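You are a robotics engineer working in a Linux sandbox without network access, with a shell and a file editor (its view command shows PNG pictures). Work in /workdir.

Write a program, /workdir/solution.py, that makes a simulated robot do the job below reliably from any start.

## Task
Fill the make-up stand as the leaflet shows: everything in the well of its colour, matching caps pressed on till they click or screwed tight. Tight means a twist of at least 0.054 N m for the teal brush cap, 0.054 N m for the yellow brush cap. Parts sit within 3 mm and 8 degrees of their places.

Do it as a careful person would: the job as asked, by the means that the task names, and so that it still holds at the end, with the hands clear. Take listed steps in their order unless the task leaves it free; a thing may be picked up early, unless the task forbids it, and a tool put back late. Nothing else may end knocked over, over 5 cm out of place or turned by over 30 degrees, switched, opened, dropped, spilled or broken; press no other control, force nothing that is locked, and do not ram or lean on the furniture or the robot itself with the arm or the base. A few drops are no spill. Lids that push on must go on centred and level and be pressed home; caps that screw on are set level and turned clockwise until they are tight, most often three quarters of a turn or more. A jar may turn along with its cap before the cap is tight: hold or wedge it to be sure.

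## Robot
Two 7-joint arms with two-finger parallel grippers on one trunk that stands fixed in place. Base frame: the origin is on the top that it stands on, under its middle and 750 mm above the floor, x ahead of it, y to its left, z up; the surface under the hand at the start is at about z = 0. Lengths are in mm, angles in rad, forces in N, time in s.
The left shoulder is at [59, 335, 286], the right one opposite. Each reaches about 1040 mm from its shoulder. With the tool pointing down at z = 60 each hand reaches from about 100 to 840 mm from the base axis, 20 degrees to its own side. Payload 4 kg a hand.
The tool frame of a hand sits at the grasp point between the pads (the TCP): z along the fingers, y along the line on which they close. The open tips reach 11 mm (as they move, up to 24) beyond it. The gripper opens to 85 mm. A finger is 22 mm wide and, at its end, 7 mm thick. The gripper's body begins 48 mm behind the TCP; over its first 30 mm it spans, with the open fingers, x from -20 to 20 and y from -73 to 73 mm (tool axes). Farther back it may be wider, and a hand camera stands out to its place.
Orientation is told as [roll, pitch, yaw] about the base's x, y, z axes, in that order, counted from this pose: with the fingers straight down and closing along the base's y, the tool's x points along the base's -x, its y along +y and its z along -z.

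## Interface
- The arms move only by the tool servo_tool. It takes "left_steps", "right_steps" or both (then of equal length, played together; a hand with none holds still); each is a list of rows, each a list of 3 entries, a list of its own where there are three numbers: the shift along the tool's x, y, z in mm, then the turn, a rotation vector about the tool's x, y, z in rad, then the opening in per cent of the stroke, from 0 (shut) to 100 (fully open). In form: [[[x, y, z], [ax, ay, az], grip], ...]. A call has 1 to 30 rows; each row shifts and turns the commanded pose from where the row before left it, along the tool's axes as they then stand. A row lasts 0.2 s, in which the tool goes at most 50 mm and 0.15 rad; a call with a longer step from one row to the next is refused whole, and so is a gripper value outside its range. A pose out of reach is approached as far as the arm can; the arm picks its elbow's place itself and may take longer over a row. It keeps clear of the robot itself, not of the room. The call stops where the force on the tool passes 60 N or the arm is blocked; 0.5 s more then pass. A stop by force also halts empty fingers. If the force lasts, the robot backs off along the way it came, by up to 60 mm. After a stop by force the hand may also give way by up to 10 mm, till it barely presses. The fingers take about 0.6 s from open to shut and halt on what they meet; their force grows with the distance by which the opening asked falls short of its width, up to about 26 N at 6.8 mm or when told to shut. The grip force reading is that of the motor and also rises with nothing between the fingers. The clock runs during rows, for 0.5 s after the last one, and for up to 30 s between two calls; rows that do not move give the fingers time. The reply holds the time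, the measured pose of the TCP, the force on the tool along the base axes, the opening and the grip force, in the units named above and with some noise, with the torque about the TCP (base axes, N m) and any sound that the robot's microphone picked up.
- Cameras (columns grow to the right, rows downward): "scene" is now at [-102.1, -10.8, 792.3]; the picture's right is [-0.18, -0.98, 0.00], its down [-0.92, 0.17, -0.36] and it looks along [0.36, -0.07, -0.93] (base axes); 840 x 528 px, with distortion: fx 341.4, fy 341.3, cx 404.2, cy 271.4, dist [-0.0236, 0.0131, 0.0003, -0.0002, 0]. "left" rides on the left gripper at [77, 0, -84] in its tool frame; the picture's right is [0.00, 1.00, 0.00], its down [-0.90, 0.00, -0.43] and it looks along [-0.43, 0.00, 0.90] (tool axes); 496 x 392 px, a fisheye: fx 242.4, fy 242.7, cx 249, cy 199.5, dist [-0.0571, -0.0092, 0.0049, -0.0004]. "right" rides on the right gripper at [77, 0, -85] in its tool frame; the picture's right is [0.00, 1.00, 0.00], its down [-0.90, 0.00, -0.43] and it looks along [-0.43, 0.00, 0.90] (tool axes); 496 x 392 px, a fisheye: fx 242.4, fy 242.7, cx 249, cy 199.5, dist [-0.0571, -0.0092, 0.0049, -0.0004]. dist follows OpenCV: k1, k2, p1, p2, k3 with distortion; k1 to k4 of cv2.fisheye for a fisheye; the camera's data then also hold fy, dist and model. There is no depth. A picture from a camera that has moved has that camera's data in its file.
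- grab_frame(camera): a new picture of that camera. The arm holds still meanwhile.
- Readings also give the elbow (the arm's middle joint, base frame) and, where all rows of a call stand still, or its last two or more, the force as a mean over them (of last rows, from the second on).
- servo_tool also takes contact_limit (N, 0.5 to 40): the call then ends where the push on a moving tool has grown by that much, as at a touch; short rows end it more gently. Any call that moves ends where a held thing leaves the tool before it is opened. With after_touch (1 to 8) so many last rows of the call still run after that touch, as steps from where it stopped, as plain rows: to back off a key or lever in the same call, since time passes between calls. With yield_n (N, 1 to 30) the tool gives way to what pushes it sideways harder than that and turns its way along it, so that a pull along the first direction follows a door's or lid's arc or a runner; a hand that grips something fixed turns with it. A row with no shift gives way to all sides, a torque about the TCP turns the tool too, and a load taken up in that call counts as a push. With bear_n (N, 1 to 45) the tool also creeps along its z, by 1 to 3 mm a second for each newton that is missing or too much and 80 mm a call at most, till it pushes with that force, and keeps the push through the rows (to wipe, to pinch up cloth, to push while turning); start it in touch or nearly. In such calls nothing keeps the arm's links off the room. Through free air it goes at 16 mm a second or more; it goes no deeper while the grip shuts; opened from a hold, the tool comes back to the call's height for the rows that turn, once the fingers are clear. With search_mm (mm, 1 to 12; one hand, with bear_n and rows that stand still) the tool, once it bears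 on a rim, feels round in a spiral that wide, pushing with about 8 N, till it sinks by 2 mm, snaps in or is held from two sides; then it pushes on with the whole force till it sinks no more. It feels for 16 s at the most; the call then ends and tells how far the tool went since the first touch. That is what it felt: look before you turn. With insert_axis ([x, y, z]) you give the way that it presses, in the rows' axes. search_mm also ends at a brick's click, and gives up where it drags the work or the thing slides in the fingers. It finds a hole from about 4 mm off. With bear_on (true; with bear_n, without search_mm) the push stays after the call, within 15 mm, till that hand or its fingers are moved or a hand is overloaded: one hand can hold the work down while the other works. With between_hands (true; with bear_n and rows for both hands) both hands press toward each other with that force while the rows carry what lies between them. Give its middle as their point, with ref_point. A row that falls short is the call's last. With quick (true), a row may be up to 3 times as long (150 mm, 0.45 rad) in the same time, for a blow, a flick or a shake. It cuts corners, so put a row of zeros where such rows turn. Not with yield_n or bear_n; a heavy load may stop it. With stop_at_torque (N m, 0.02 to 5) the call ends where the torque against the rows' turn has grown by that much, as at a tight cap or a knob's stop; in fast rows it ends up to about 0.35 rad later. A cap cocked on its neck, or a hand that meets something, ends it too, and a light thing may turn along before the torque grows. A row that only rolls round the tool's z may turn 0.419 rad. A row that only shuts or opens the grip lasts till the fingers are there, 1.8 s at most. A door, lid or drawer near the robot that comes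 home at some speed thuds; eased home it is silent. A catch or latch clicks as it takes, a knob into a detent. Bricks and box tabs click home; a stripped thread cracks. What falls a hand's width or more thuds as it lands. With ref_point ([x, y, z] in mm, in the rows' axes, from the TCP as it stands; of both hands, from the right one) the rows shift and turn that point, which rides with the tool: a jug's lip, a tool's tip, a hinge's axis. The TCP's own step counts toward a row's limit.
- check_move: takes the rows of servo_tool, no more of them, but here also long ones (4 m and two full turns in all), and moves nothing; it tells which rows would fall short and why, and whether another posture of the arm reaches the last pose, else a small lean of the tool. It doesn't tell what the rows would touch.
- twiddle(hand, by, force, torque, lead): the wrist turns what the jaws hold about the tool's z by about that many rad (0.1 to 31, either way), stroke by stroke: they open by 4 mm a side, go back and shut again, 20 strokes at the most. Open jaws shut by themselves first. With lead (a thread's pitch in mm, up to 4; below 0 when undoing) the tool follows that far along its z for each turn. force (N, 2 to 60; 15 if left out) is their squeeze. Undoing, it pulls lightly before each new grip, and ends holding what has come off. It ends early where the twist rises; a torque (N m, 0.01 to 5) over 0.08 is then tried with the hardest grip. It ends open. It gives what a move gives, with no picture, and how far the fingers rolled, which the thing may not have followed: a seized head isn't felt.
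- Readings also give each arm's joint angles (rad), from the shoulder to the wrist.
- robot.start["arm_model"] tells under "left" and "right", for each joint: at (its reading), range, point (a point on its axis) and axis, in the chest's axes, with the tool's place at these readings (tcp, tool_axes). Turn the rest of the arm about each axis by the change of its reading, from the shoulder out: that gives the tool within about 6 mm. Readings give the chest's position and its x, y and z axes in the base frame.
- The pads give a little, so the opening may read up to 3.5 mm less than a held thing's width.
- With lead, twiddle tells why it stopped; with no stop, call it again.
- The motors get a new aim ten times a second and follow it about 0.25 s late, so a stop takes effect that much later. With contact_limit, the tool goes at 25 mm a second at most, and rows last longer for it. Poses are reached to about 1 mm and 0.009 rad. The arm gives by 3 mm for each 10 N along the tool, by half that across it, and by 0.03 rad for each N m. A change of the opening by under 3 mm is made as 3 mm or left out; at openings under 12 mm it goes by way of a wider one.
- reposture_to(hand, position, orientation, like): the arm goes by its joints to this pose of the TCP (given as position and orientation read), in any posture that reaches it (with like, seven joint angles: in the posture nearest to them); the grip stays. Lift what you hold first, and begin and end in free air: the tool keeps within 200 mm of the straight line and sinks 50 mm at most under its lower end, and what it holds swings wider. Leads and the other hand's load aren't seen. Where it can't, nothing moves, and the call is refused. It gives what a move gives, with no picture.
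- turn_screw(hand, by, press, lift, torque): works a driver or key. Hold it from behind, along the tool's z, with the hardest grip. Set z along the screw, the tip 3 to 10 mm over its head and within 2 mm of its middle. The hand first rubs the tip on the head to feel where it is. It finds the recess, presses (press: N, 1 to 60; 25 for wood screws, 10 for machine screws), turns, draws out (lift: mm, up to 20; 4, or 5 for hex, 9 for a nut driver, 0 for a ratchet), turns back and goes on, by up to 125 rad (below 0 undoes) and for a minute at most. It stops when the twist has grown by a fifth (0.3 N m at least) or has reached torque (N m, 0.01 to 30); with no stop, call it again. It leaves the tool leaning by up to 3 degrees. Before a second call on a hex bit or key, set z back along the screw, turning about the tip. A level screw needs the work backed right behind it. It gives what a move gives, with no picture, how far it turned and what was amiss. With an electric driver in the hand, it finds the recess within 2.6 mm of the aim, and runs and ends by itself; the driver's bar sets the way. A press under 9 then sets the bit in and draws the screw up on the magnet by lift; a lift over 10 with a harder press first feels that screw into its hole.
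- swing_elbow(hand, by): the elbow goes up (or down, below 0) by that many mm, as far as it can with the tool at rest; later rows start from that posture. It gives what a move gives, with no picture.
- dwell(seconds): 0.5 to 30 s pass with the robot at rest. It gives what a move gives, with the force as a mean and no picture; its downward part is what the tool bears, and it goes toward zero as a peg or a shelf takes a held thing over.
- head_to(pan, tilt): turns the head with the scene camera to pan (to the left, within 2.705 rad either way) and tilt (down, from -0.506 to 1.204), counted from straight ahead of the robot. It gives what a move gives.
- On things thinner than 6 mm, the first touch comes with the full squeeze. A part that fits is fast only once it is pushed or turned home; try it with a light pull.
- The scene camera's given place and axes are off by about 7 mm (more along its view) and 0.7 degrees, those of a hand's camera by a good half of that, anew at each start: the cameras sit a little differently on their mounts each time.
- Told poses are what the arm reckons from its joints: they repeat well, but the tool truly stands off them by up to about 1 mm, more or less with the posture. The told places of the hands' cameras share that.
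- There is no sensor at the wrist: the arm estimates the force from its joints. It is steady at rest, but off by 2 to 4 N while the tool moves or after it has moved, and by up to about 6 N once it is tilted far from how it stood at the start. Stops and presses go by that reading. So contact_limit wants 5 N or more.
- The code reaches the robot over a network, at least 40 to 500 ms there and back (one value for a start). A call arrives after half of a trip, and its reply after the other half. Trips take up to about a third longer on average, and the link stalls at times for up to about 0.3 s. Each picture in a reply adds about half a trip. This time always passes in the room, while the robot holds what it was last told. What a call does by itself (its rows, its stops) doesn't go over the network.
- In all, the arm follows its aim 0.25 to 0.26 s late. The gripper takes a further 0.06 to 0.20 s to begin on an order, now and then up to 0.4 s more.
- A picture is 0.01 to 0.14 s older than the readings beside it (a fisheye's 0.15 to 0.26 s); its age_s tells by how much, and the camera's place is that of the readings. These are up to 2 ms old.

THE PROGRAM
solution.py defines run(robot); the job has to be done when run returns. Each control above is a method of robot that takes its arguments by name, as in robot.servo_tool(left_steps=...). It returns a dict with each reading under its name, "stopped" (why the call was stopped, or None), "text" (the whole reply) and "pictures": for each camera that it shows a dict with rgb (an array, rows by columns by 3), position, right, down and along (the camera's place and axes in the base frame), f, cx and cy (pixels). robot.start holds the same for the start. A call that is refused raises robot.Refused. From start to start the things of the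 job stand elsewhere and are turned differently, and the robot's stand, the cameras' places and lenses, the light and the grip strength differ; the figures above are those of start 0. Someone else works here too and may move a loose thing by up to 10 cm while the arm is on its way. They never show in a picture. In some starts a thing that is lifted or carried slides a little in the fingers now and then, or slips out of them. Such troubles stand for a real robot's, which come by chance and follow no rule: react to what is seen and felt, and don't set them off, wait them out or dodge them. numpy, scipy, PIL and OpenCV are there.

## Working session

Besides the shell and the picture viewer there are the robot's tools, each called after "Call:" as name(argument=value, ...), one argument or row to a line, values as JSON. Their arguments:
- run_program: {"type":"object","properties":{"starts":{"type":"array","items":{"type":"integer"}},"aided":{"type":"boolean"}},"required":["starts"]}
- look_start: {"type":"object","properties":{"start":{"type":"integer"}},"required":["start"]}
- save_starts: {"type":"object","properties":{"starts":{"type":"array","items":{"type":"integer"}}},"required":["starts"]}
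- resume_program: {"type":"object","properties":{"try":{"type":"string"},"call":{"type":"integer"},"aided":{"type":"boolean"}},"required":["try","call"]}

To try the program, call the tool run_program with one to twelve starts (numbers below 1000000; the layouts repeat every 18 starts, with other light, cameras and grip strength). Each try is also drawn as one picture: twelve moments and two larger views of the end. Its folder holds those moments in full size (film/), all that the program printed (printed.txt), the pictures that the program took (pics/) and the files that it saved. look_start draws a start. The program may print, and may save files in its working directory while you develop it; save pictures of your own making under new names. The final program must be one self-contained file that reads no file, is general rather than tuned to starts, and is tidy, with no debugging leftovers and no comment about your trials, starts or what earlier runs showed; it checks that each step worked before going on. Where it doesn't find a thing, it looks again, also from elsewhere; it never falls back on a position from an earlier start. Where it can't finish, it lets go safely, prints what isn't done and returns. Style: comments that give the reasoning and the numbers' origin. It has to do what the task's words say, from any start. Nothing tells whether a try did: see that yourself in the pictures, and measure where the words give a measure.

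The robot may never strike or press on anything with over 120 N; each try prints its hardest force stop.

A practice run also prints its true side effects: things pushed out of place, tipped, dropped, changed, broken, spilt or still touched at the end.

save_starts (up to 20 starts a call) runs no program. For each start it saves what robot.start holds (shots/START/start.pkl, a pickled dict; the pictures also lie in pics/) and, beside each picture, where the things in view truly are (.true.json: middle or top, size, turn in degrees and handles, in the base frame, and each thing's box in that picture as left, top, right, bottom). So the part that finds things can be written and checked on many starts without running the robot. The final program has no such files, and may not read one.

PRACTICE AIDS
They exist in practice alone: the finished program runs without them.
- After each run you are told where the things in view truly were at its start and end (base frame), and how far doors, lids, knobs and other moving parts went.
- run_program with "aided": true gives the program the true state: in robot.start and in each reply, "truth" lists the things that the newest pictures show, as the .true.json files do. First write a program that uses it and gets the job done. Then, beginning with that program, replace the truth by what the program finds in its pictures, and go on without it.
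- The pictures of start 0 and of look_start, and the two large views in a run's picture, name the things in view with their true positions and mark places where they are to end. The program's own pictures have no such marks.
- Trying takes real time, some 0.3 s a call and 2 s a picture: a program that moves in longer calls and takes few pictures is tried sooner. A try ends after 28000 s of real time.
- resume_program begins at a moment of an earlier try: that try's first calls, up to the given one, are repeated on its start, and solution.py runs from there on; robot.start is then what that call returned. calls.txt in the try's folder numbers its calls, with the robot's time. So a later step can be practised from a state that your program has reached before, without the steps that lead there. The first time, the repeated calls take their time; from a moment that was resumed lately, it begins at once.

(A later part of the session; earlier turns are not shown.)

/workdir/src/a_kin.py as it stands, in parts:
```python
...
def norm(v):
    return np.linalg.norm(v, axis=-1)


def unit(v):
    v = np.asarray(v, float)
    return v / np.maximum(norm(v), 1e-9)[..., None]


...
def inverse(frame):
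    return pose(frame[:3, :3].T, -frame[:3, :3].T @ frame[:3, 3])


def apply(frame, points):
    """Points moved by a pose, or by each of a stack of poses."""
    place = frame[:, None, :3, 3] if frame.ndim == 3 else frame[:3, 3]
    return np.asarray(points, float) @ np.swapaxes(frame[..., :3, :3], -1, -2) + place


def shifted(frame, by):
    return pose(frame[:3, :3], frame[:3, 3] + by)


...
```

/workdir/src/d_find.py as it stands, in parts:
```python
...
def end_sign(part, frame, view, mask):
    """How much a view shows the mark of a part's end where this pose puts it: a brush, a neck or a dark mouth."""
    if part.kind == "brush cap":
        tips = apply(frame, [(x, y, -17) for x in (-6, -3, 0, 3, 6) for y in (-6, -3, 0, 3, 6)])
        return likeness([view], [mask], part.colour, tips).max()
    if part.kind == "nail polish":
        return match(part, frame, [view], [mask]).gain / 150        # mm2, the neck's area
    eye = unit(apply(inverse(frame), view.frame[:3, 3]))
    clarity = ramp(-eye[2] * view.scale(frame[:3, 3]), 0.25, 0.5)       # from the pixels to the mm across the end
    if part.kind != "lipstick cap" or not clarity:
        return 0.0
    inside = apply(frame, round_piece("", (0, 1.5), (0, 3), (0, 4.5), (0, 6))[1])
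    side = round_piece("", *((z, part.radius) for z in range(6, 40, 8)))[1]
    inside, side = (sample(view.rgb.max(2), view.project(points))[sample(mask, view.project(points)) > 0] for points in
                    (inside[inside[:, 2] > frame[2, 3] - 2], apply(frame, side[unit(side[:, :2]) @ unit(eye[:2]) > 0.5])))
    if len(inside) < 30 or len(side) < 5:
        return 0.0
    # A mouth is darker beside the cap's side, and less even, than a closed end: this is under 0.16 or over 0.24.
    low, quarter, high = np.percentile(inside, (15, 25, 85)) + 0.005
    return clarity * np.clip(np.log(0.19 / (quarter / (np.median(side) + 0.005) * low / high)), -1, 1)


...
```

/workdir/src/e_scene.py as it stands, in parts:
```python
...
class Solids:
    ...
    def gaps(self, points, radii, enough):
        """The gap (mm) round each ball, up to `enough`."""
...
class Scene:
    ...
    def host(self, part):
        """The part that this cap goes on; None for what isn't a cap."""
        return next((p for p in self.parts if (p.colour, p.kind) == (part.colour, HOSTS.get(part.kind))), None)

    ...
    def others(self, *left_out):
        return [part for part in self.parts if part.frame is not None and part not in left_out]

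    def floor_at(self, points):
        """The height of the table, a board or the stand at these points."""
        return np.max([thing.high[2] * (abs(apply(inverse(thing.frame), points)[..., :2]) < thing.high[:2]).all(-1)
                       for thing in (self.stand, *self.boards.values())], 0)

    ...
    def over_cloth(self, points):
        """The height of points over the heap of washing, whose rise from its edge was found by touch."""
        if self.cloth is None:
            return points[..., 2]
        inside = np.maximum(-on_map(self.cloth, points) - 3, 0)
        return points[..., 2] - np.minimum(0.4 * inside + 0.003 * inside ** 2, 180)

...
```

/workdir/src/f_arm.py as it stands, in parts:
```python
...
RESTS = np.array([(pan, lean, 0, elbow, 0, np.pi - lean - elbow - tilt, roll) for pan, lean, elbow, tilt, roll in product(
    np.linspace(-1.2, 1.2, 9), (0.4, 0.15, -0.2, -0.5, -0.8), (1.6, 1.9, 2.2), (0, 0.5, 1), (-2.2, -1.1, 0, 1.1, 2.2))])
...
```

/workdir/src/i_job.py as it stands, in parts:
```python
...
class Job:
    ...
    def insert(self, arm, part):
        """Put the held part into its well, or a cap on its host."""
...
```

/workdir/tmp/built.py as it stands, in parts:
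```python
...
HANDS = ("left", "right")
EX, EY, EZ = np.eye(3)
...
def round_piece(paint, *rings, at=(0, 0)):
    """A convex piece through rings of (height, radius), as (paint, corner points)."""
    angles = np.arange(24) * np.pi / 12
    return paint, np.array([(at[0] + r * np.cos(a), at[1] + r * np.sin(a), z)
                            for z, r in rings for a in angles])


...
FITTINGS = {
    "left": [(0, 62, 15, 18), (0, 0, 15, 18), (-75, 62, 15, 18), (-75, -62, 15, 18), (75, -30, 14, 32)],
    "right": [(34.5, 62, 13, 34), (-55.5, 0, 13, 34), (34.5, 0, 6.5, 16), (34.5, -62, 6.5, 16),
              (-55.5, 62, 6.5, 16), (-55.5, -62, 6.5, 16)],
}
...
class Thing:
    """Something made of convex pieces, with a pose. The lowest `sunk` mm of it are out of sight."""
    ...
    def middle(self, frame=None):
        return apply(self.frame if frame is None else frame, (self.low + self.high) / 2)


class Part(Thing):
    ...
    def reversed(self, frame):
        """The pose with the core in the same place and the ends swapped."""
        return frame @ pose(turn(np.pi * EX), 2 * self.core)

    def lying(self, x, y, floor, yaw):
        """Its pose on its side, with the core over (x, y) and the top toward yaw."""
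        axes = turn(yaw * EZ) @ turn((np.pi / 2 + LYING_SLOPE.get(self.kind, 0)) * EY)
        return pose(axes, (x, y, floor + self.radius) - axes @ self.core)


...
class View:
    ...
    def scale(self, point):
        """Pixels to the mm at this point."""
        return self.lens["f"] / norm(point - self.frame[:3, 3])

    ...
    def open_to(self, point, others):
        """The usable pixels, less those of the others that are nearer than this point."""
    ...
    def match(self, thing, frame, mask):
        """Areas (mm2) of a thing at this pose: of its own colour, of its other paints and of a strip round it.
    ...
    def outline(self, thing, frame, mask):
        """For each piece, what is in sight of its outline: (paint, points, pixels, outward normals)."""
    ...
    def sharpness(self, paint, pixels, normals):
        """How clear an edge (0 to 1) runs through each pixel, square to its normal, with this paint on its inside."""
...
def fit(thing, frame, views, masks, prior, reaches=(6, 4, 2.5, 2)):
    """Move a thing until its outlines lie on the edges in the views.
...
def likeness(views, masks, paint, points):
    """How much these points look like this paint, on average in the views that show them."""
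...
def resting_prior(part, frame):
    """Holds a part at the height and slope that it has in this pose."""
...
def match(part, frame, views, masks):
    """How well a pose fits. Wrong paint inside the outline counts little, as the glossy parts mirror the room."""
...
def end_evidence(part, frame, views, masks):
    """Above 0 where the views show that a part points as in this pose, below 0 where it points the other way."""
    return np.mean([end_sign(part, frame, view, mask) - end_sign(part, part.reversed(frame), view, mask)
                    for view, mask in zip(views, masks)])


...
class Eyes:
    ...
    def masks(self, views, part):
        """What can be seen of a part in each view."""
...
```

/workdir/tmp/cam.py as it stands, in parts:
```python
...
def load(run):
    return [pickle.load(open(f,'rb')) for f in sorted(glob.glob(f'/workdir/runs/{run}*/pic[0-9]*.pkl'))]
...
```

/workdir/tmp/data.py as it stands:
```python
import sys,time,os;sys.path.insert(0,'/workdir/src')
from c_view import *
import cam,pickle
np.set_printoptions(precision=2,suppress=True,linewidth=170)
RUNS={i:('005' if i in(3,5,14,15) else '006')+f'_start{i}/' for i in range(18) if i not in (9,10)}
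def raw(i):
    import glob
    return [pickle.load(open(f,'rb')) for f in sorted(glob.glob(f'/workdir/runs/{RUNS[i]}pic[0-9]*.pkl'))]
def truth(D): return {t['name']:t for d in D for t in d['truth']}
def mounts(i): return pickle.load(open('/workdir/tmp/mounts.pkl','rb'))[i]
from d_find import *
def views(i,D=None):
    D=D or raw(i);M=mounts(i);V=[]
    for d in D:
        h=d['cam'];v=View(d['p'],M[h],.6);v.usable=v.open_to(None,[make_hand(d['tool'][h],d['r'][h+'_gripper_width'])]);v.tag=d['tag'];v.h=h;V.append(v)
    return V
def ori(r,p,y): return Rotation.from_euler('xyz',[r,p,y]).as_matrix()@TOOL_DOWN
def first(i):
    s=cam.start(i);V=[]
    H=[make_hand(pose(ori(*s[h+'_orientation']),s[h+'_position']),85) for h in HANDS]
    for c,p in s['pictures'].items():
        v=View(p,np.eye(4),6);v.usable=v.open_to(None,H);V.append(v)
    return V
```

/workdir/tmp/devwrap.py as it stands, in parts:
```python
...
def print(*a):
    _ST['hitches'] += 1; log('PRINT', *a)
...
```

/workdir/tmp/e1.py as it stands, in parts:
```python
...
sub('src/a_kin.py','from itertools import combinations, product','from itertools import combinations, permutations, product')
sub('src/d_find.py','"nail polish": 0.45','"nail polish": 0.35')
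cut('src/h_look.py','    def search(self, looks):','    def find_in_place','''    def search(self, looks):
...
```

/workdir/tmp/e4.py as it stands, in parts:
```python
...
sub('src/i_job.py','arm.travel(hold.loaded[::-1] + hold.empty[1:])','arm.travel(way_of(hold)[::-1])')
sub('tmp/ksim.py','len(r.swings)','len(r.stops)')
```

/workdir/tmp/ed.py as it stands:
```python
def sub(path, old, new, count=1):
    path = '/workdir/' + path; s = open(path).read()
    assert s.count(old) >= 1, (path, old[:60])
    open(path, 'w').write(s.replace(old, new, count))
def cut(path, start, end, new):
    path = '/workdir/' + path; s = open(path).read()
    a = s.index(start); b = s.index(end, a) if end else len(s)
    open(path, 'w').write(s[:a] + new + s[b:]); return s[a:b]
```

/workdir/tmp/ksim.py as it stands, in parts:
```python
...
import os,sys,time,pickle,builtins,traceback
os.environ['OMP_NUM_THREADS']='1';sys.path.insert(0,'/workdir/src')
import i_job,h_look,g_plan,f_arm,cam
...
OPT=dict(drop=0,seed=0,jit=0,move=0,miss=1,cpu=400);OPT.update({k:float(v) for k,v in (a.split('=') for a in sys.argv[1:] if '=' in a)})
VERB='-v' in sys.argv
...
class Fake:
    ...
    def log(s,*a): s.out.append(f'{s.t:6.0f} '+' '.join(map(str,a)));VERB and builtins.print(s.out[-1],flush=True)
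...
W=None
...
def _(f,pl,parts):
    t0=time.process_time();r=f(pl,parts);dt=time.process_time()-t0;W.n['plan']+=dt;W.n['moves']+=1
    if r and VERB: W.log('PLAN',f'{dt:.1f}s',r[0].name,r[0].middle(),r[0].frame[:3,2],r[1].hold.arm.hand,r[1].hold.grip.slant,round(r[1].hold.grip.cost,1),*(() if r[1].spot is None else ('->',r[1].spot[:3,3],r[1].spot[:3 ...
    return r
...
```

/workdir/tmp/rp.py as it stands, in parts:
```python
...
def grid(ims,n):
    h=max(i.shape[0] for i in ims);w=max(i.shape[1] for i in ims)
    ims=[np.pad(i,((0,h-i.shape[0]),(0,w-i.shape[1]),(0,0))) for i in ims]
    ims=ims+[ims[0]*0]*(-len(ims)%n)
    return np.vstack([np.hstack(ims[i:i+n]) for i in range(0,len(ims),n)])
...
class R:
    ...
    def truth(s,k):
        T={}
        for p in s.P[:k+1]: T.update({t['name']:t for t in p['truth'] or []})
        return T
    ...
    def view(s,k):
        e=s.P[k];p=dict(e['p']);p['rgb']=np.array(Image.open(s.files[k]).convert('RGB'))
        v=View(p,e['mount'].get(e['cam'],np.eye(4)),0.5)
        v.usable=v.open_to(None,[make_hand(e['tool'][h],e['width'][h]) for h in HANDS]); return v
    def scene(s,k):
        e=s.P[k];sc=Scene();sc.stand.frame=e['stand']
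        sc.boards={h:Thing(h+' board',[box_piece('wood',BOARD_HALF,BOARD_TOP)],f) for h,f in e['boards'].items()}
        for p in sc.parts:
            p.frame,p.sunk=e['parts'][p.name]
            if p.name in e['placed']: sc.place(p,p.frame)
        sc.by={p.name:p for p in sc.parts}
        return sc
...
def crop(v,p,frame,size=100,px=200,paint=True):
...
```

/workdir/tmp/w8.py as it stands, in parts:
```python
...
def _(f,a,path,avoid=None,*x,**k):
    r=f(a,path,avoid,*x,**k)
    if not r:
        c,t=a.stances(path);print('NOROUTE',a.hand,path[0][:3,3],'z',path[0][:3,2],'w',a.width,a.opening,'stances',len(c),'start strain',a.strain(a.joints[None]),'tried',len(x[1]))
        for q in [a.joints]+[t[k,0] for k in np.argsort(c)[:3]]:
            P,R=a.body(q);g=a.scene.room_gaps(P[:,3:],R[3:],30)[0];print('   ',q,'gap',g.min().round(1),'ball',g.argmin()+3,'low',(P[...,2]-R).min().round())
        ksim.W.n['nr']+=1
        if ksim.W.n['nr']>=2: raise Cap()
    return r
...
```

View /workdir/tmp/o.png

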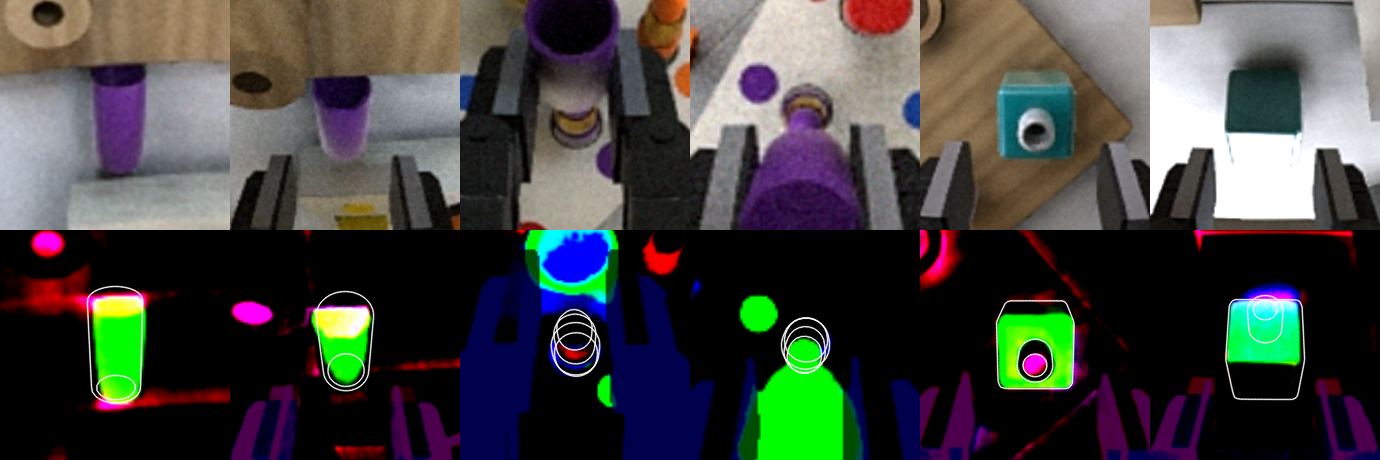

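```bash
cd /workdir/tmp
cat > w12.py <<'EOF'
from rp import *
for d in sorted(glob.glob('/workdir/runs/01[467]_*')+glob.glob('/workdir/runs/02*')):
    if not os.path.exists(d+'/pics.pkl'): continue
    r=R(os.path.basename(d))
    for k,e in enumerate(r.P):
        n=e.get('part')
        if not n or 'who' not in e or 'parts' not in e: continue
        if 'polish' in n and 'approach' in e['who'] and 'take' in e['who']:
            sc=r.scene(k);p=sc.by[n];t=r.truth(k).get(n)
            if p.frame is None or t is None: continue
            f=min((p.frame,p.reversed(p.frame)),key=lambda f:norm(p.middle(f)-t['centre']))
            if norm(p.middle(f)-t['centre'])>5: continue
            p.frame=f;v=r.view(k);m=Eyes(None,sc,[]).masks([v],p);f=fit(p,f,[v],m,resting_prior(p,f))
            out=[]
            for g in (f,p.reversed(f)):
                eye=unit(apply(inverse(g),v.frame[:3,3])-50*EZ)
                out+=[eye[2],likeness([v],m,'hole',apply(g,round_piece('',(50,1),(50,2.5))[1])).mean(),likeness([v],m,p.colour,apply(g,round_piece('',(50,5))[1])).mean()]
            print(r.name,k,n[:6],'up' if f[2,2]>.9 else 'ly',f'{end_evidence(p,f,[v],m):.2f}',np.array(out))
EOF
python3 w12.py; tail -n +19 k1.txt | cut -c1-170
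```

```text
014_start10 14 teal n up 0.04 [ 0.87  1.    0.02 -0.92  0.79  0.49]
014_start10 15 teal n up -0.21 [ 0.69  1.    0.   -0.84  0.31  0.81]
014_start10 21 yellow up -0.08 [ 0.93  1.    0.01 -0.96  0.    0.88]
014_start10 22 yellow up -0.12 [ 0.93  1.    0.05 -0.96  0.    0.9 ]
014_start10 23 yellow up 0.30 [ 0.86  0.99  0.   -0.92  0.    0.54]
014_start10 24 yellow up -0.20 [ 0.71  0.44  0.   -0.85  0.01  0.97]
014_start8 14 teal n up -0.02 [ 1.    0.99  0.05 -1.    0.72  0.4 ]
014_start8 15 teal n up 0.09 [ 0.99  1.    0.   -1.    0.24  0.45]
014_start8 21 yellow up 0.23 [ 0.93  0.97  0.   -0.96  0.    0.94]
014_start8 22 yellow up -0.05 [ 0.83  1.    0.   -0.92  0.    0.9 ]
017_start1 18 teal n up 0.19 [ 0.93  0.98  0.08 -0.96  0.12  0.76]
017_start1 19 teal n up 0.08 [ 0.83  1.    0.01 -0.92  0.    0.98]
017_start1 23 yellow up -0.06 [ 0.93  1.    0.01 -0.96  0.    0.84]
017_start1 24 yellow up 0.12 [ 0.83  1.    0.   -0.92  0.    0.76]
017_start7 42 yellow up 0.27 [ 0.98  1.    0.   -0.99  0.    0.75]
017_start7 43 yellow up 0.15 [ 0.95  1.    0.   -0.97  0.    0.79]
017_start7 48 yellow ly 0.12 [ 0.19  0.01  0.   -0.41  0.04  0.  ]
017_start7 49 yellow ly -0.22 [ 0.31  0.54  0.   -0.61  0.    0.11]
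017_start7 54 yellow ly -0.24 [ 0.58  0.23  0.   -0.73  0.    0.63]
017_start7 55 yellow ly -0.03 [ 0.86  0.84  0.   -0.93  0.    0.82]
017_start8 14 teal n up 0.04 [ 1.    0.99  0.04 -1.    0.66  0.41]
017_start8 15 teal n up 0.13 [ 0.99  1.    0.01 -1.    0.31  0.44]
017_start8 19 yellow up 0.02 [ 0.93  1.    0.04 -0.96  0.    0.92]
017_start8 20 yellow up 0.04 [ 0.83  1.    0.   -0.91  0.    0.87]
017_start9 30 teal n up -0.04 [ 0.94  0.91  0.02 -0.96  0.    1.  ]
017_start9 31 teal n up -0.02 [ 0.84  0.99  0.01 -0.92  0.    1.  ]
020_start15 14 yellow ly -0.13 [ 0.06  0.    0.   -0.28  1.    0.  ]
020_start15 15 yellow ly -0.01 [ 0.1   0.    0.   -0.43  1.    0.02]
020_start15 17 yellow ly -0.09 [ 0.57  0.33  0.   -0.72  0.2   0.61]
020_start15 18 yellow ly 0.33 [ 0.88  0.75  0.   -0.94  0.    0.99]
020_start4 14 teal n ly 1.28 [-0.63  0.    0.35  0.45  0.95  0.  ]
020_start4 15 teal n ly 2.56 [-0.85  0.    1.    0.71  0.31  0.5 ]
020_start4 17 yellow up 0.34 [ 0.86  0.29  0.   -0.92  0.    0.6 ]
020_start4 22 yellow up 0.19 [ 0.98  0.99  0.01 -0.99  0.22  0.75]
020_start4 23 yellow up 0.05 [ 0.94  1.    0.   -0.97  0.07  1.  ]
020_start4 27 teal n ly -0.08 [ 0.21  0.    0.   -0.42  0.    0.  ]
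020_start4 28 teal n ly -0.35 [ 0.35  0.58  0.   -0.62  0.    0.13]
020_start4 30 teal n ly -0.13 [ 0.58  0.63  0.   -0.73  0.17  0.57]
020_start4 31 teal n ly 0.08 [ 0.88  0.99  0.01 -0.94  0.    0.88]
020_start5 14 teal n up 0.09 [ 0.93  0.91  0.04 -0.96  0.01  0.75]
020_start5 15 teal n up 0.16 [ 0.85  1.    0.01 -0.92  0.01  0.95]
020_start6 14 teal n up 0.04 [ 0.98  0.99  0.07 -0.99  0.    0.77]
020_start6 20 teal n up 0.04 [ 0.98  0.99  0.06 -0.99  0.03  0.78]
020_start6 21 teal n up 0.20 [ 0.95  1.    0.01 -0.98  0.16  0.96]
020_start6 28 yellow ly 0.38 [-0.35  0.    0.    0.14  0.02  0.  ]
020_start6 29 yellow ly 0.75 [-0.57  0.    0.    0.25  0.    0.  ]
020_start6 31 yellow ly 0.29 [-0.08  0.    0.   -0.16  1.    0.  ]
020_start6 32 yellow ly 0.23 [-0.12  0.    0.   -0.27  0.92  0.  ]
020_start6 34 yellow ly -0.03 [-0.01  0.01  0.   -0.21  0.    0.  ]
020_start6 35 yellow ly -0.22 [-0.    0.    0.   -0.35  0.    0.  ]
020_start7 14 teal n up 0.05 [ 1.    0.98  0.04 -1.    0.78  0.16]
020_start7 15 teal n up 0.10 [ 1.    1.    0.01 -1.    0.61  0.36]
020_start7 19 yellow up 0.00 [ 0.98  0.95  0.07 -0.99  0.    0.75]
020_start7 20 yellow up 0.12 [ 0.95  1.    0.01 -0.98  0.    0.83]
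020_start9 14 teal n up -0.02 [ 0.98  0.99  0.11 -0.99  0.09  0.74]
020_start9 15 teal n up 0.13 [ 0.95  0.97  0.   -0.98  0.06  0.92]
020_start9 16 yellow up 0.15 [ 0.8   1.    0.   -0.88  0.    0.7 ]
020_start9 22 yellow up 0.16 [ 0.98  0.98  0.01 -0.99  0.    0.73]
020_start9 23 yellow up 0.01 [ 0.95  1.    0.   -0.98  0.    0.99]
020_start9 33 teal n up -0.29 [ 0.66  1.    0.   -0.79  0.69  0.71]
020_start9 34 teal n up -0.27 [ 0.28  0.92  0.   -0.58  0.    0.  ]
020_start9 36 teal n ly 1.34 [-0.68  0.06  0.47  0.51  0.75  0.  ]
020_start9 37 teal n ly 2.27 [-0.92  0.    0.    0.83  0.33  0.79]
020_start9 38 teal n ly -0.17 [ 0.2   0.17  0.   -0.4   0.    0.  ]
020_start9 39 teal n ly -0.58 [ 0.37  0.    0.   -0.64  0.    0.23]
== 6 ok t=1052 cpu=66 route=17 calls=251 pics=120 plan=38 moves=30 swings=15 hitch=13
   682 PRINT lipstick: the left arm has no free way to [201. 439. 173.]
   682 PRINT lipstick: the left arm has no free way to [209. 430. 174.]
== 7 ok t=908 cpu=38 route=5 swings=24 calls=196 pics=93 plan=25 moves=15
== 8 ok t=760 cpu=24 route=3 calls=188 pics=93 swings=8 plan=15 moves=15
== 9 FAIL ['pi-l', 'pi-lc'] t=1350 cpu=388 route=6 calls=333 pics=161 plan=368 moves=33 hitch=12 swings=37
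    60 MOVED teal nail polish [383.4 282.6  33. ] [0. 0. 1.]
   175 DROP pink lipstick [436.6  31.5   9.5] [-0.2 -1.   0. ]
   425 DROP red lipstick [373.8  24.1   9.5] [0.6 0.8 0. ]
   745 MOVED purple lipstick [391.5 158.9  44. ] [0. 0. 1.]
   811 PRINT lipstick: no hand gets at the pink lipstick
== 10 ok t=1034 cpu=46 route=4 calls=254 pics=117 plan=33 moves=21 hitch=5 swings=25
   377 PRINT yellow brush cap: the hand can't put the yellow brush cap there as it holds it
== 11 FAIL ['or-lc'] t=1334 cpu=124 route=7 calls=313 pics=159 plan=103 moves=31 swings=35 hitch=14
   137 MOVED teal brush cap [ 387.6 -225.9   18.3] [-0.6 -0.8 -0. ]
   554 MOVED orange lipstick [529.5 301.7   9.5] [0.8 0.6 0. ]
   789 MOVED purple lipstick cap [ 294.9 -385.1   10. ] [-1.  -0.2  0. ]
   912 MOVED pink lipstick cap [ 225.3 -194.4   30. ] [0. 0. 1.]
   979 DROP red lipstick cap [ 324.2 -258.4   18. ] [-0.5 -0.9  0. ]
  1049 DROP red lipstick cap [ 291.  -398.4   10. ] [-0.6 -0.8  0. ]
  1159 PRINT lipstick cap: no hand gets at the orange lipstick cap
== 12 ok t=1127 cpu=66 route=6 calls=260 pics=119 plan=48 moves=22 swings=26 hitch=4
== 13 ok t=1098 cpu=82 route=5 calls=275 pics=129 plan=66 moves=24 swings=18 hitch=7
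== 14 FAIL ['ye-bc'] t=851 cpu=76 route=3 calls=247 pics=135 plan=66 moves=24 hitch=12 swings=5
   134 DROP teal brush cap [ 379.1 -114.3   10.3] [-1.  0. -0.]
   172 DROP teal brush cap [ 386.9 -104.9   10.3] [ 0.8  0.5 -0. ]
   398 DROP yellow brush cap [441.5 -27.   10.3] [ 0. -1. -0.]
   415 PRINT brush cap: no hand gets at the yellow brush cap
== 15 ok t=1050 cpu=32 route=4 calls=247 pics=116 swings=22 plan=20 moves=21 hitch=4
== 16 ok t=968 cpu=41 route=11 swings=25 calls=225 pics=110 plan=24 moves=19 hitch=5
   445 PRINT pink lipstick: the hand can't put the pink lipstick there as it holds it
== 17 FAIL ['pi-l', 'pi-lc'] t=1163 cpu=132 route=9 calls=281 swings=31 pics=147 plan=101 moves=28 hitch=13
   289 DROP yellow brush cap [ 348.7 -341.1   18.3] [-1.   0.1 -0. ]
   742 DROP blue blusher brush [436.4 311.7   8.3] [0. 1. 0.]
   766 MOVED pink lipstick [329.5 325.2   9.5] [-0.3  1.   0. ]
   780 PRINT lipstick: no hand gets at the pink lipstick
   830 MOVED red lipstick cap [ 118.6 -241.1   10. ] [-0.7 -0.7  0. ]
   930 MOVED purple lipstick cap [ 312.9 -305.4   30. ] [0. 0. 1.]
```

```bash
cd /workdir/tmp; cat w1.py; cat > w13.py <<'EOF'
from rp import *
ims=[]
for run,n,ks in (('017_start7','yellow',(48,49,54,55)),('020_start15','yellow',(14,15,17,18)),('020_start4','teal',(14,15,27,28,30,31)),('020_start6','yellow',(28,29,31,32,34,35)),('020_start9','teal',(36,37,38,39))):
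    r=R(run)
    for k in ks:
        sc=r.scene(k);p=sc.by[n+' nail polish']
        ims.append(crop(r.view(k),p,p.frame,90,170,True)[:170])
cv2.imwrite('o.png',grid(ims,8))
EOF
python3 w13.py; grep -n "yellow nail polish" ../runs/020_start6/log.txt | cut -c1-170 | head -30
```

```text
"""Eyes.search on survey data: w1.py 0 1 2 or 017_start9"""
import os;os.environ['OMP_NUM_THREADS']='1'
from data import raw,truth,views,RUNS
from rp import *
import multiprocessing as mp,time
cv2.setNumThreads(1)
def one(i):
    out=[]
    if i.isdigit():
        D=raw(int(i));T={**truth(D),**truth(D[:6])};V=views(int(i),D);sc=Scene()
        t=[t for t in D[0]['truth']+D[3]['truth'] if t['name']=='make-up stand'][0]
        sc.stand.frame=flat_pose(*t['centre'][:2],0,np.radians(t['yaw']))
        B={h:[v for v in V if v.tag=='board' and v.h==h] for h in HANDS}
        sc.boards={h:find_board(B[h],h) for h in HANDS}
    else:
        r=R(i);k0=next(k for k,e in enumerate(r.P) if any(f is not None for f,_ in e['parts'].values()));sc=r.scene(k0);T=r.truth(k0-1)
        for p in sc.parts: p.frame=None
        B={h:[r.view(k) for k in range(k0) if r.P[k]['cam']==h and 'calibrate' not in r.P[k]['who']] for h in HANDS}
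    e=Eyes(None,sc,[]);t0=time.time()
    e.search([(B[h],sc.boards[h].frame[:3,3]) for h in HANDS])
    for p in sc.parts:
        t=T[p.name]
        if p.frame is None: out.append(f'{i} {p.name} NONE');continue
        e=p.middle()-t['centre'];tilt=np.degrees(np.arccos(p.frame[2,2]))
        if norm(e)>4 or abs(tilt-t['tilt'])>6: out.append(f"{i} {p.name} {t['centre']} e={e} tilt {tilt:.0f}/{t['tilt']}")
    return '\n'.join(out+[f'-- {i} {time.time()-t0:.0f}s'])
if __name__=='__main__':
    L=sys.argv[1:] or [str(i) for i in RUNS]+['017_start9','017_start7','017_start1','014_start10']
    with mp.Pool(2) as P:
        for r in P.imap(one,L): print(r,flush=True)
39:   75.8 FOUND yellow nail polish [285.5 383.6  13.9] z[0.13, 0.99, 0.0] err [-0.5 -0.4 -0.1] tilt 90/90
111:  223.4 PLAN 5.2s yellow nail polish [285.5 383.6  13.9] z[0.13, 0.99, 0.0] left (140, 0) 0.3 40.0 -> [213.  384.8  14. ] z[0.5, -0.87, 0.0]
114:  233.7 refit yellow nail polish [0.  0.2 0. ] 0.3deg err [-0.5 -0.2 -0.1] tilt 90/90
117:  240.0 refit yellow nail polish [ 0.  -0.1  0. ] 0.1deg err [-0.5 -0.4 -0.1] tilt 90/90
118:  240.0 ends yellow nail polish 0.47 1.24
121:  244.7 LOSE yellow nail polish
127:  260.7 inhand yellow nail polish true [ 0.6 -0.1  0.7]
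132:  273.4 PLAN 8.3s yellow nail polish [159. 180.  14.] z[-1.0, 0.0, 0.0] left (114, 0) 0.0 40.0 -> [ 363.  -110.2   14. ] z[0.5, -0.87, 0.0]
138:  296.8 refit yellow nail polish [-1.8 -0.4  0. ] 0.1deg err [ 0.2 -0.4  0. ] tilt 90/90
141:  302.6 refit yellow nail polish [0.  0.3 0. ] 0.2deg err [ 0.2 -0.1  0. ] tilt 90/90
142:  302.6 ends yellow nail polish 1.24 1.48
145:  307.3 LOSE yellow nail polish
149:  315.4 inhand yellow nail polish true [ 0.4 -0.1 -0. ]
154:  328.0 PLAN 0.2s yellow nail polish [ 363.  -110.2   14. ] z[0.5, -0.87, 0.0] right (55, 1) 0.3 40.0 -> None
159:  333.4 refit yellow nail polish [ 0.1 -2.1  0. ] 0.5deg err [-0.9 -1.3  0. ] tilt 90/90
162:  339.6 refit yellow nail polish [-0.   0.4  0. ] 0.4deg err [-0.9 -0.9  0. ] tilt 90/90
163:  339.6 ends yellow nail polish 1.48 1.3
166:  344.1 LOSE yellow nail polish
170:  353.0 inhand yellow nail polish true [ 0.8 -0.1  1.1]
173:  359.0 inhand yellow nail polish true [ 0.4 -0.8  1.2]
178:  366.1 refit yellow nail polish [-0.5 -1.5  0. ] 0.2deg err [-1.2 -2.4  0. ] tilt 0/0
289:  609.2 refit yellow nail polish [0.2 0.7 0. ] 1.0deg err [-0.5 -1.3  0. ] tilt 0/0
293:  613.6 refit yellow nail polish [-0.2  0.7  0. ] 0.6deg err [-0.7 -0.6  0. ] tilt 0/0
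```

View /workdir/tmp/o.png

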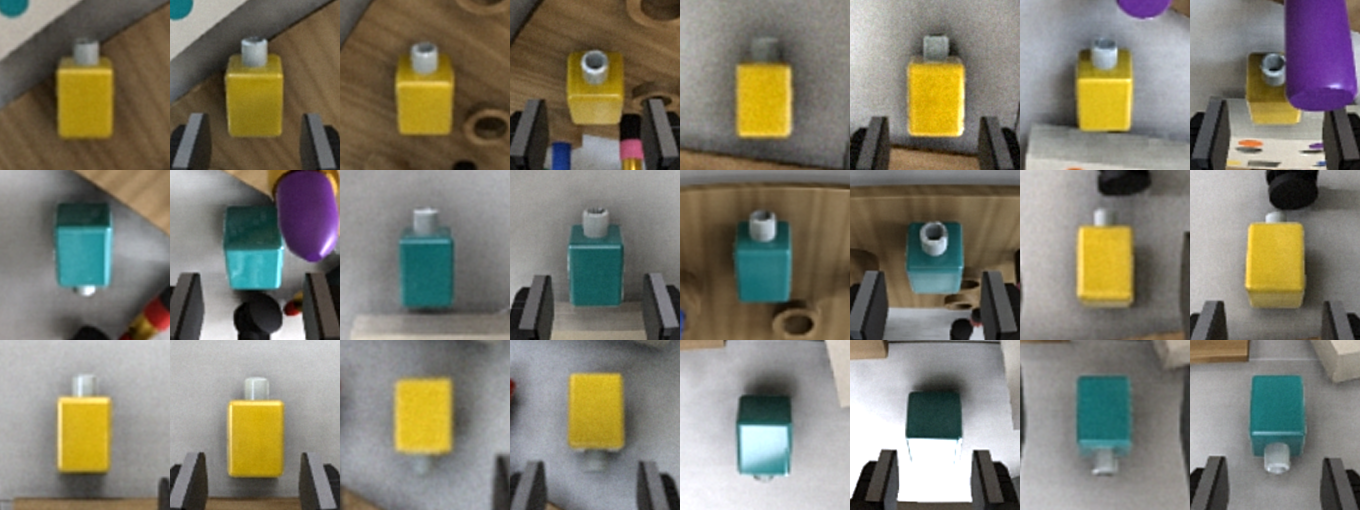

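```bash
cd /workdir/tmp; cat > w12.py <<'EOF'
from rp import *
from data import raw,truth,views,RUNS
def sign(p,f,v,m):
    tot=n=0
    for paint,_,px,nm in v.outline(p,f,m):
        if paint=='white':
            s=v.sharpness(paint,px+np.array([-1,0,1])[:,None,None]*nm,nm).max(0);tot+=s.sum();n+=len(s)
    return tot/max(n,1),2*n/v.scale(f[:3,3])
def ev(p,f,V,M):
    a=np.array([[sign(p,g,v,m) for g in (f,p.reversed(f))] for v,m in zip(V,M)])
    e=(a[...,0]-.15)*a[...,1]/10
    return f'old {end_evidence(p,f,V,M):5.2f} new {(e[:,0]-e[:,1]).mean():5.2f}',a.mean(0).ravel()
for i in RUNS:
    D=raw(int(i));T={**truth(D),**truth(D[:6])};V=None
    for c in ('teal','yellow'):
        t=T[c+' nail polish']
        if t['tilt']<45: continue
        V=V or views(int(i),D);W=[v for v in V if v.tag=='board' and v.h==('left' if t['centre'][1]>0 else 'right')];p=Part(c,'nail polish');M=[v.usable for v in W]
        fs=[p.lying(0,0,0,np.radians(t['yaw']+s)) for s in (90,-90,0,180)];fs=[shifted(f,t['centre']-p.middle(f)) for f in fs]
        f=max(fs,key=lambda f:match(p,f,W,M).share);f=fit(p,f,W,M,resting_prior(p,f))
        print(i,c,t['centre'],p.middle(f)-t['centre'],*ev(p,f,W,M))
for d in sorted(glob.glob('/workdir/runs/01[467]_*')+glob.glob('/workdir/runs/02*')):
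    if not os.path.exists(d+'/pics.pkl'): continue
    r=R(os.path.basename(d));ups=[]
    for k,e in enumerate(r.P):
        n=e.get('part')
        if n and 'polish' in n and 'approach' in e.get('who',()) and 'take' in e['who']:
            sc=r.scene(k);p=sc.by[n];t=r.truth(k).get(n)
            if p.frame is None or t is None: continue
            f=min((p.frame,p.reversed(p.frame)),key=lambda f:norm(p.middle(f)-t['centre']))
            if norm(p.middle(f)-t['centre'])>5: continue
            p.frame=f;v=r.view(k);m=Eyes(None,sc,[]).masks([v],p);f=fit(p,f,[v],m,resting_prior(p,f))
            if f[2,2]>.9: ups.append(ev(p,f,[v],m)[0][-5:])
            else: print(r.name,k,n[:6],*ev(p,f,[v],m))
    print(r.name,'up',*ups)
EOF
python3 w12.py
```

```text
0 yellow [159.0, 267.0, 14.0] [-0.55  0.78 -0.14] old  0.60 new  0.07 [ 0.1  14.86  0.13 32.73]
3 teal [157.0, 232.0, 14.0] [-1.06 -0.36  0.09] old  0.65 new  0.26 [ 0.14 14.67  0.09 35.77]
4 teal [350.0, 373.0, 14.0] [-0.14  0.55 -0.05] old  0.42 new  0.52 [ 0.31 25.78  0.07 27.63]
5 yellow [300.0, 429.0, 14.0] [0.87 0.55 0.06] old  0.48 new -0.02 [ 0.01  7.01  0.08 26.49]
6 yellow [286.0, 384.0, 14.0] [-2.74  1.22 -0.03] old  0.72 new  0.12 [ 0.15 20.32  0.12 37.02]
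12 teal [311.0, 382.0, 14.0] [-0.3 -0.1  0. ] old  0.85 new  0.19 [ 0.16 20.29  0.1  37.96]
15 teal [234.0, 336.0, 14.0] [-1.23 -0.41 -0.04] old  0.85 new  0.22 [ 0.18 18.32  0.11 36.81]
15 yellow [414.0, 213.0, 14.0] [-1.06 -0.79  0.09] old  0.33 new -0.02 [ 0.03  9.05  0.09 23.78]
014_start10 up  1.20  2.07  1.47  1.70  1.74  1.40
014_start8 up  1.43  3.49  1.99  3.09
017_start1 up  1.68  2.16  1.46  1.72
017_start7 48 yellow old  0.12 new  2.24 [ 0.62 42.12  0.04 24.13]
017_start7 49 yellow old -0.22 new  2.53 [ 0.69 43.59  0.04 16.34]
017_start7 54 yellow old -0.24 new  2.36 [ 0.75 39.    0.11  3.69]
017_start7 55 yellow old -0.03 new  3.37 [ 0.72 58.71  0.    0.  ]
017_start7 up  1.64  2.45
017_start8 up  1.18  3.54  2.11  3.22
017_start9 up  2.23  2.86
020_start15 14 yellow old -0.13 new  0.63 [ 0.3  38.76  0.13 28.93]
020_start15 15 yellow old -0.01 new  1.59 [ 0.51 44.88  0.16 24.5 ]
020_start15 17 yellow old -0.09 new  2.15 [ 0.67 39.97  0.03  5.69]
020_start15 18 yellow old  0.33 new  1.53 [ 0.58 35.34  0.    0.  ]
020_start15 up
020_start4 14 teal n old  1.28 new  0.46 [ 0.28 13.27  0.09 43.4 ]
020_start4 15 teal n old  2.56 new  0.46 [ 0.    0.    0.07 55.38]
020_start4 27 teal n old -0.08 new  0.89 [ 0.3  44.81  0.06 23.56]
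020_start4 28 teal n old -0.35 new  1.61 [ 0.48 44.43  0.06 15.89]
020_start4 30 teal n old -0.13 new  2.48 [ 0.76 40.01  0.09  7.17]
020_start4 31 teal n old  0.08 new  3.58 [ 0.77 57.83  0.    0.  ]
020_start4 up  0.48  2.08  3.60
020_start5 up  1.71  3.01
020_start6 28 yellow old  0.38 new  0.12 [ 0.18 24.22  0.14 43.31]
020_start6 29 yellow old  0.75 new  0.87 [ 0.39 17.49  0.05 44.24]
020_start6 31 yellow old  0.29 new  0.25 [ 0.17 34.75  0.09 30.24]
020_start6 32 yellow old  0.23 new  0.53 [ 0.25 33.66  0.08 29.23]
020_start6 34 yellow old -0.03 new  0.78 [ 0.23 48.47  0.02 29.58]
020_start6 35 yellow old -0.22 new  0.56 [ 0.2  49.41  0.04 25.72]
020_start6 up  1.88  2.00  3.67
020_start7 up  0.94  3.50  1.96  2.32
020_start9 36 teal n old  1.34 new  0.49 [ 0.24 12.75  0.05 38.23]
020_start9 37 teal n old  2.27 new  0.51 [ 0.    0.    0.06 59.12]
020_start9 38 teal n old -0.17 new  0.62 [ 0.25 39.65  0.06 24.59]
020_start9 39 teal n old -0.58 new  1.98 [ 0.54 46.56  0.04 14.2 ]
020_start9 up  1.49  3.71  1.70  1.42  3.41  1.33  0.88
```

```bash
cd /workdir/tmp; cat > e7.py <<'EOF'
from ed import *
sub('src/d_find.py','''    if part.kind == "nail polish":
        return match(part, frame, [view], [mask]).gain / 150        # mm2, the neck's area
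''','''    if part.kind == "nail polish":      # its neck is as grey as the table, so count the cm of edge, less the grain's
        return sum((view.sharpness(paint, pixels + normals * [[[-1]], [[0]], [[1]]], normals).max(0) - 0.15).sum()
                   for paint, _, pixels, normals in view.outline(part, frame, mask)
                   if paint == "white") / (5 * view.scale(frame[:3, 3]))
''')
sub('tmp/ksim.py',"""    if r and VERB: W.log('PLAN'""","""    if not r:
        sc=pl.scene;pickle.dump((sc,parts,{h:W.q[h] for h in HANDS}),open(f'/workdir/tmp/stuck_{W.i}_{int(OPT["seed"])}.pkl','wb'))
    if r and VERB: W.log('PLAN'""")
EOF
python3 e7.py; cat > w14.py <<'EOF'
from rp import *
out=[]
for d in sorted(glob.glob('/workdir/runs/017_*')+glob.glob('/workdir/runs/02*')):
    r=R(os.path.basename(d))
    for k,e in enumerate(r.P):
        n=e.get('part')
        if n and 'cap' in n and 'sight' in e['who']:
            sc=r.scene(k);c=sc.by[n];p=sc.host(c);v=r.view(k);v.usable=v.open_to(None,[Thing('',c.pieces,e['tool'][e['cam']]@e['held'])])
            m=Eyes(None,sc,[]).masks([v],p);f=fit(p,p.frame,[v],m,resting_prior(p,p.frame));s=match(p,f,[v],m)
            if s.whole<.5: print(r.name,k,p.name,f'{s.whole:.2f} {s.area:.0f}',v.match(p,f,m[0]).ravel())
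EOF
python3 w14.py; (python3 ksim.py jit=1 move=0.08 drop=0.08 seed=1 cpu=150 3 4 5 9 11 14 17 > k2.txt &) 
```

```text
017_start1 80 pink lipstick 0.29 76 [  0.     0.    21.88  75.89   3.46 146.65]
017_start1 81 pink lipstick 0.07 26 [ 0.    0.    1.96 26.22  0.8  93.73]
017_start1 90 red lipstick 0.01 61 [  0.     0.     0.78  60.53   0.66 147.73]
017_start1 91 red lipstick 0.00 17 [ 0.    0.    0.03 17.06  0.05 90.57]
017_start1 95 purple lipstick 0.35 302 [ 93.84 125.86  12.13 176.4    0.   226.94]
017_start1 96 purple lipstick 0.22 142 [  0.     0.    30.9  141.61   0.   130.23]
017_start1 101 purple lipstick 0.32 304 [ 90.88 127.27   5.87 176.6    0.01 229.88]
017_start1 102 purple lipstick 0.08 173 [  0.7   10.72  13.6  162.66   0.   127.98]
017_start1 103 purple lipstick 0.06 167 [  0.     8.85  10.42 157.96   0.   130.79]
020_start15 69 purple lipstick 0.46 516 [150.95 211.28  86.59 304.31   0.   349.52]
020_start4 103 pink lipstick 0.47 212 [ 16.27  20.81  82.56 191.17   0.08 165.73]
020_start6 93 pink lipstick 0.48 419 [145.93 186.28  53.51 232.34   0.24 342.51]
020_start6 94 pink lipstick 0.49 323 [ 50.21  63.03 108.41 259.92   0.02 183.89]
020_start6 98 purple lipstick 0.46 515 [148.88 210.9   87.4  304.23   0.01 355.38]
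020_start6 108 red lipstick 0.02 116 [  0.23  14.15   1.89 101.37  16.27 173.28]
020_start6 109 red lipstick 0.01 63 [  0.     0.     0.83  62.73   3.42 118.5 ]
020_start6 110 red lipstick 0.00 0 [ 0.    0.    0.    0.    0.18 91.03]
020_start7 93 purple lipstick 0.33 382 [111.8  174.    15.83 207.58   4.93 286.95]
020_start7 94 purple lipstick 0.15 233 [  0.31  32.19  35.07 201.04   0.   153.08]
020_start7 99 purple lipstick 0.34 378 [111.11 173.84  17.67 204.34   3.04 287.71]
020_start7 100 purple lipstick 0.19 213 [  0.66  14.27  40.12 198.49   0.   156.34]
020_start7 101 purple lipstick 0.16 219 [  0.05  21.11  34.3  197.49   0.49 143.01]
020_start7 114 purple lipstick 0.03 157 [  0.    32.38   4.31 124.29   1.6  178.6 ]
020_start7 115 purple lipstick 0.08 71 [  0.     0.     5.71  70.68   0.   107.03]
020_start9 112 purple lipstick 0.32 153 [  5.8    7.78  42.94 144.99   0.36 168.34]
020_start9 117 purple lipstick 0.32 267 [ 75.84 102.39  10.4  164.21   2.11 206.71]
020_start9 118 purple lipstick 0.14 147 [  0.01   3.67  20.8  143.27   1.45 136.54]
```

```bash
cd /workdir/tmp; grep -n "\.area\|Match" ../src/*.py; sed -n 1,20p ../src/d_find.py; sed -n 100,120p ../src/d_find.py; cat > draw.py <<'EOF'
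import sys;sys.path.insert(0,'/workdir/src')
from i_job import *
import pickle
def top(sc,c,size=330,px=420):
    g=np.stack(np.meshgrid(c[0]+np.linspace(size/2,-size/2,px),c[1]+np.linspace(size/2,-size/2,px),0.,indexing='ij'),-1)[:,:,0]
    fl=sc.floor_at(g);im=np.full((px,px,3),200,np.uint8);im[fl>1]=(110,150,190);im[fl>20]=240;im[sc.over_cloth(g)<-1]=(120,90,90)
    for z,col in ((150,170),(70,140),(15,60)): im[sc.room.gaps(g+z*EZ,0,5)<0]=col
    for h in HANDS:
        for x,y,r,t in FITTINGS[h]: im[norm((g-apply(sc.boards[h].frame,(x,y,0)))[...,:2])<r]=(60,90,130)
    C=dict(teal=(160,160,0),yellow=(0,220,240),pink=(180,130,255),red=(0,0,220),purple=(160,30,120),orange=(0,120,255),blue=(220,60,0))
    for p in sc.others():
        for paint,pts in p.pieces:
            q=apply(p.frame,pts);uv=np.rint((np.array([c[1],c[0]])+size/2-q[:,[1,0]])*px/size).astype(np.int32)
            cv2.fillConvexPoly(im,cv2.convexHull(uv),C.get(paint.split()[0],(30,30,30) if paint in('black','hole') else (150,200,220)))
    return im
if __name__=='__main__':
    from rp import grid
    ims=[]
    for n in sys.argv[1:]:
        sc,parts,q=pickle.load(open(f'stuck_{n}.pkl','rb'));im=top(sc,parts[0].middle());cv2.putText(im,f'{n} {parts[0].name} {np.rint(parts[0].middle())}',(4,14),0,.45,(0,0,0),1);ims.append(im)
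    cv2.imwrite('o.png',grid(ims,min(4,len(ims))))
EOF
sleep 330; cut -c1-150 k2.txt | grep ==; ls stuck*
```

```text
../src/d_find.py:8:Match = namedtuple("Match", "gain share whole area frame")
../src/d_find.py:127:    return Match(gain, share, (own + rest) / max(own_area + rest_area, 1), own_area + rest_area, frame)
../src/d_find.py:161:    """The best Match of a part in a region of the table, or None."""
../src/h_look.py:277:        return {part for part, seen in zip(parts, matches) if seen.area > 150 and seen.whole < 0.15}
../src/h_look.py:304:        if seen.area > 150 and seen.whole < 0.3:
from c_view import *
# ---------------------------------------------------------------------------------------------
# Finding things
# ---------------------------------------------------------------------------------------------

# gain: the area (mm2 a view) that speaks for a pose. share: how much of the coloured pieces has their colour, less
# what spills over the outline. whole: how much of all the `area` in sight has the right paints.
Match = namedtuple("Match", "gain share whole area frame")
LEAST_SHARE = {"nail polish": 0.35, "brush cap": 0.4, "lipstick": 0.25, "lipstick cap": 0.4, "blusher brush": 0.3}
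CELL = 3.0
TABLE = np.stack(np.meshgrid(np.arange(0, 760, CELL), np.arange(-720, 800, CELL), 0.0, indexing="ij"), -1)[:, :, 0]


def likeness(views, masks, paint, points):
    """How much these points look like this paint, on average in the views that show them."""
    total = count = 0
    for view, mask in zip(views, masks):
        pixels = view.project(points)
        shown = sample(mask, pixels)
        total, count = total + shown * sample(view.paints[paint], pixels), count + shown
    return CELL * (cv2.distanceTransform(1 - dark, cv2.DIST_L2, 5) - cv2.distanceTransform(dark, cv2.DIST_L2, 5))


def level(frame):
    return flat_pose(*frame[:3, 3], yaw_of(frame))


def level_prior(floor):
    return lambda frame: np.array([(frame[2, 3] - floor) / 0.5, frame[0, 2] / 0.002, frame[1, 2] / 0.002])


def resting_prior(part, frame):
    """Holds a part at the height and slope that it has in this pose."""
    height = apply(frame, part.core)[2]

    def prior(trial):
        slope = (trial[2, :3] - frame[2, :3]) / 0.004
        return np.append(slope, (apply(trial, part.core)[2] - height) / 0.5)
    return prior


== 3 FAIL ['pu-l', 'pu-lc'] t=1044 cpu=80 route=4 calls=244 pics=130 swings=21 plan=64 moves=25 hitch=10
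== 4 FAIL ['re-l', 're-lc'] t=1211 cpu=97 route=7 calls=284 pics=145 plan=77 moves=28 swings=35 hitch=11
== 5 FAIL ['ye-np', 'ye-bc'] t=877 cpu=68 route=5 calls=227 swings=20 pics=127 plan=53 moves=22 hitch=12
== 9 FAIL ['te-np', 'te-bc', 'ye-bc', 'pi-l', 're-l', 'pu-l', 'or-l', 'pi-lc', 're-lc', 'pu-lc', 'or-lc', 'bl-bb'] t=383 cpu=162 route=2 calls=115 pic
== 11 FAIL ['or-lc'] t=1334 cpu=119 route=7 calls=313 pics=159 plan=98 moves=31 swings=35 hitch=14
stuck_11_1.pkl
stuck_14_1.pkl
stuck_3_1.pkl
stuck_4_1.pkl
stuck_5_1.pkl
```

```bash
cd /workdir/tmp; sleep 100; ls stuck*; python3 draw.py $(ls stuck* | sed 's/stuck_//;s/.pkl//')
```

```text
stuck_11_1.pkl
stuck_14_1.pkl
stuck_17_1.pkl
stuck_3_1.pkl
stuck_4_1.pkl
stuck_5_1.pkl
```

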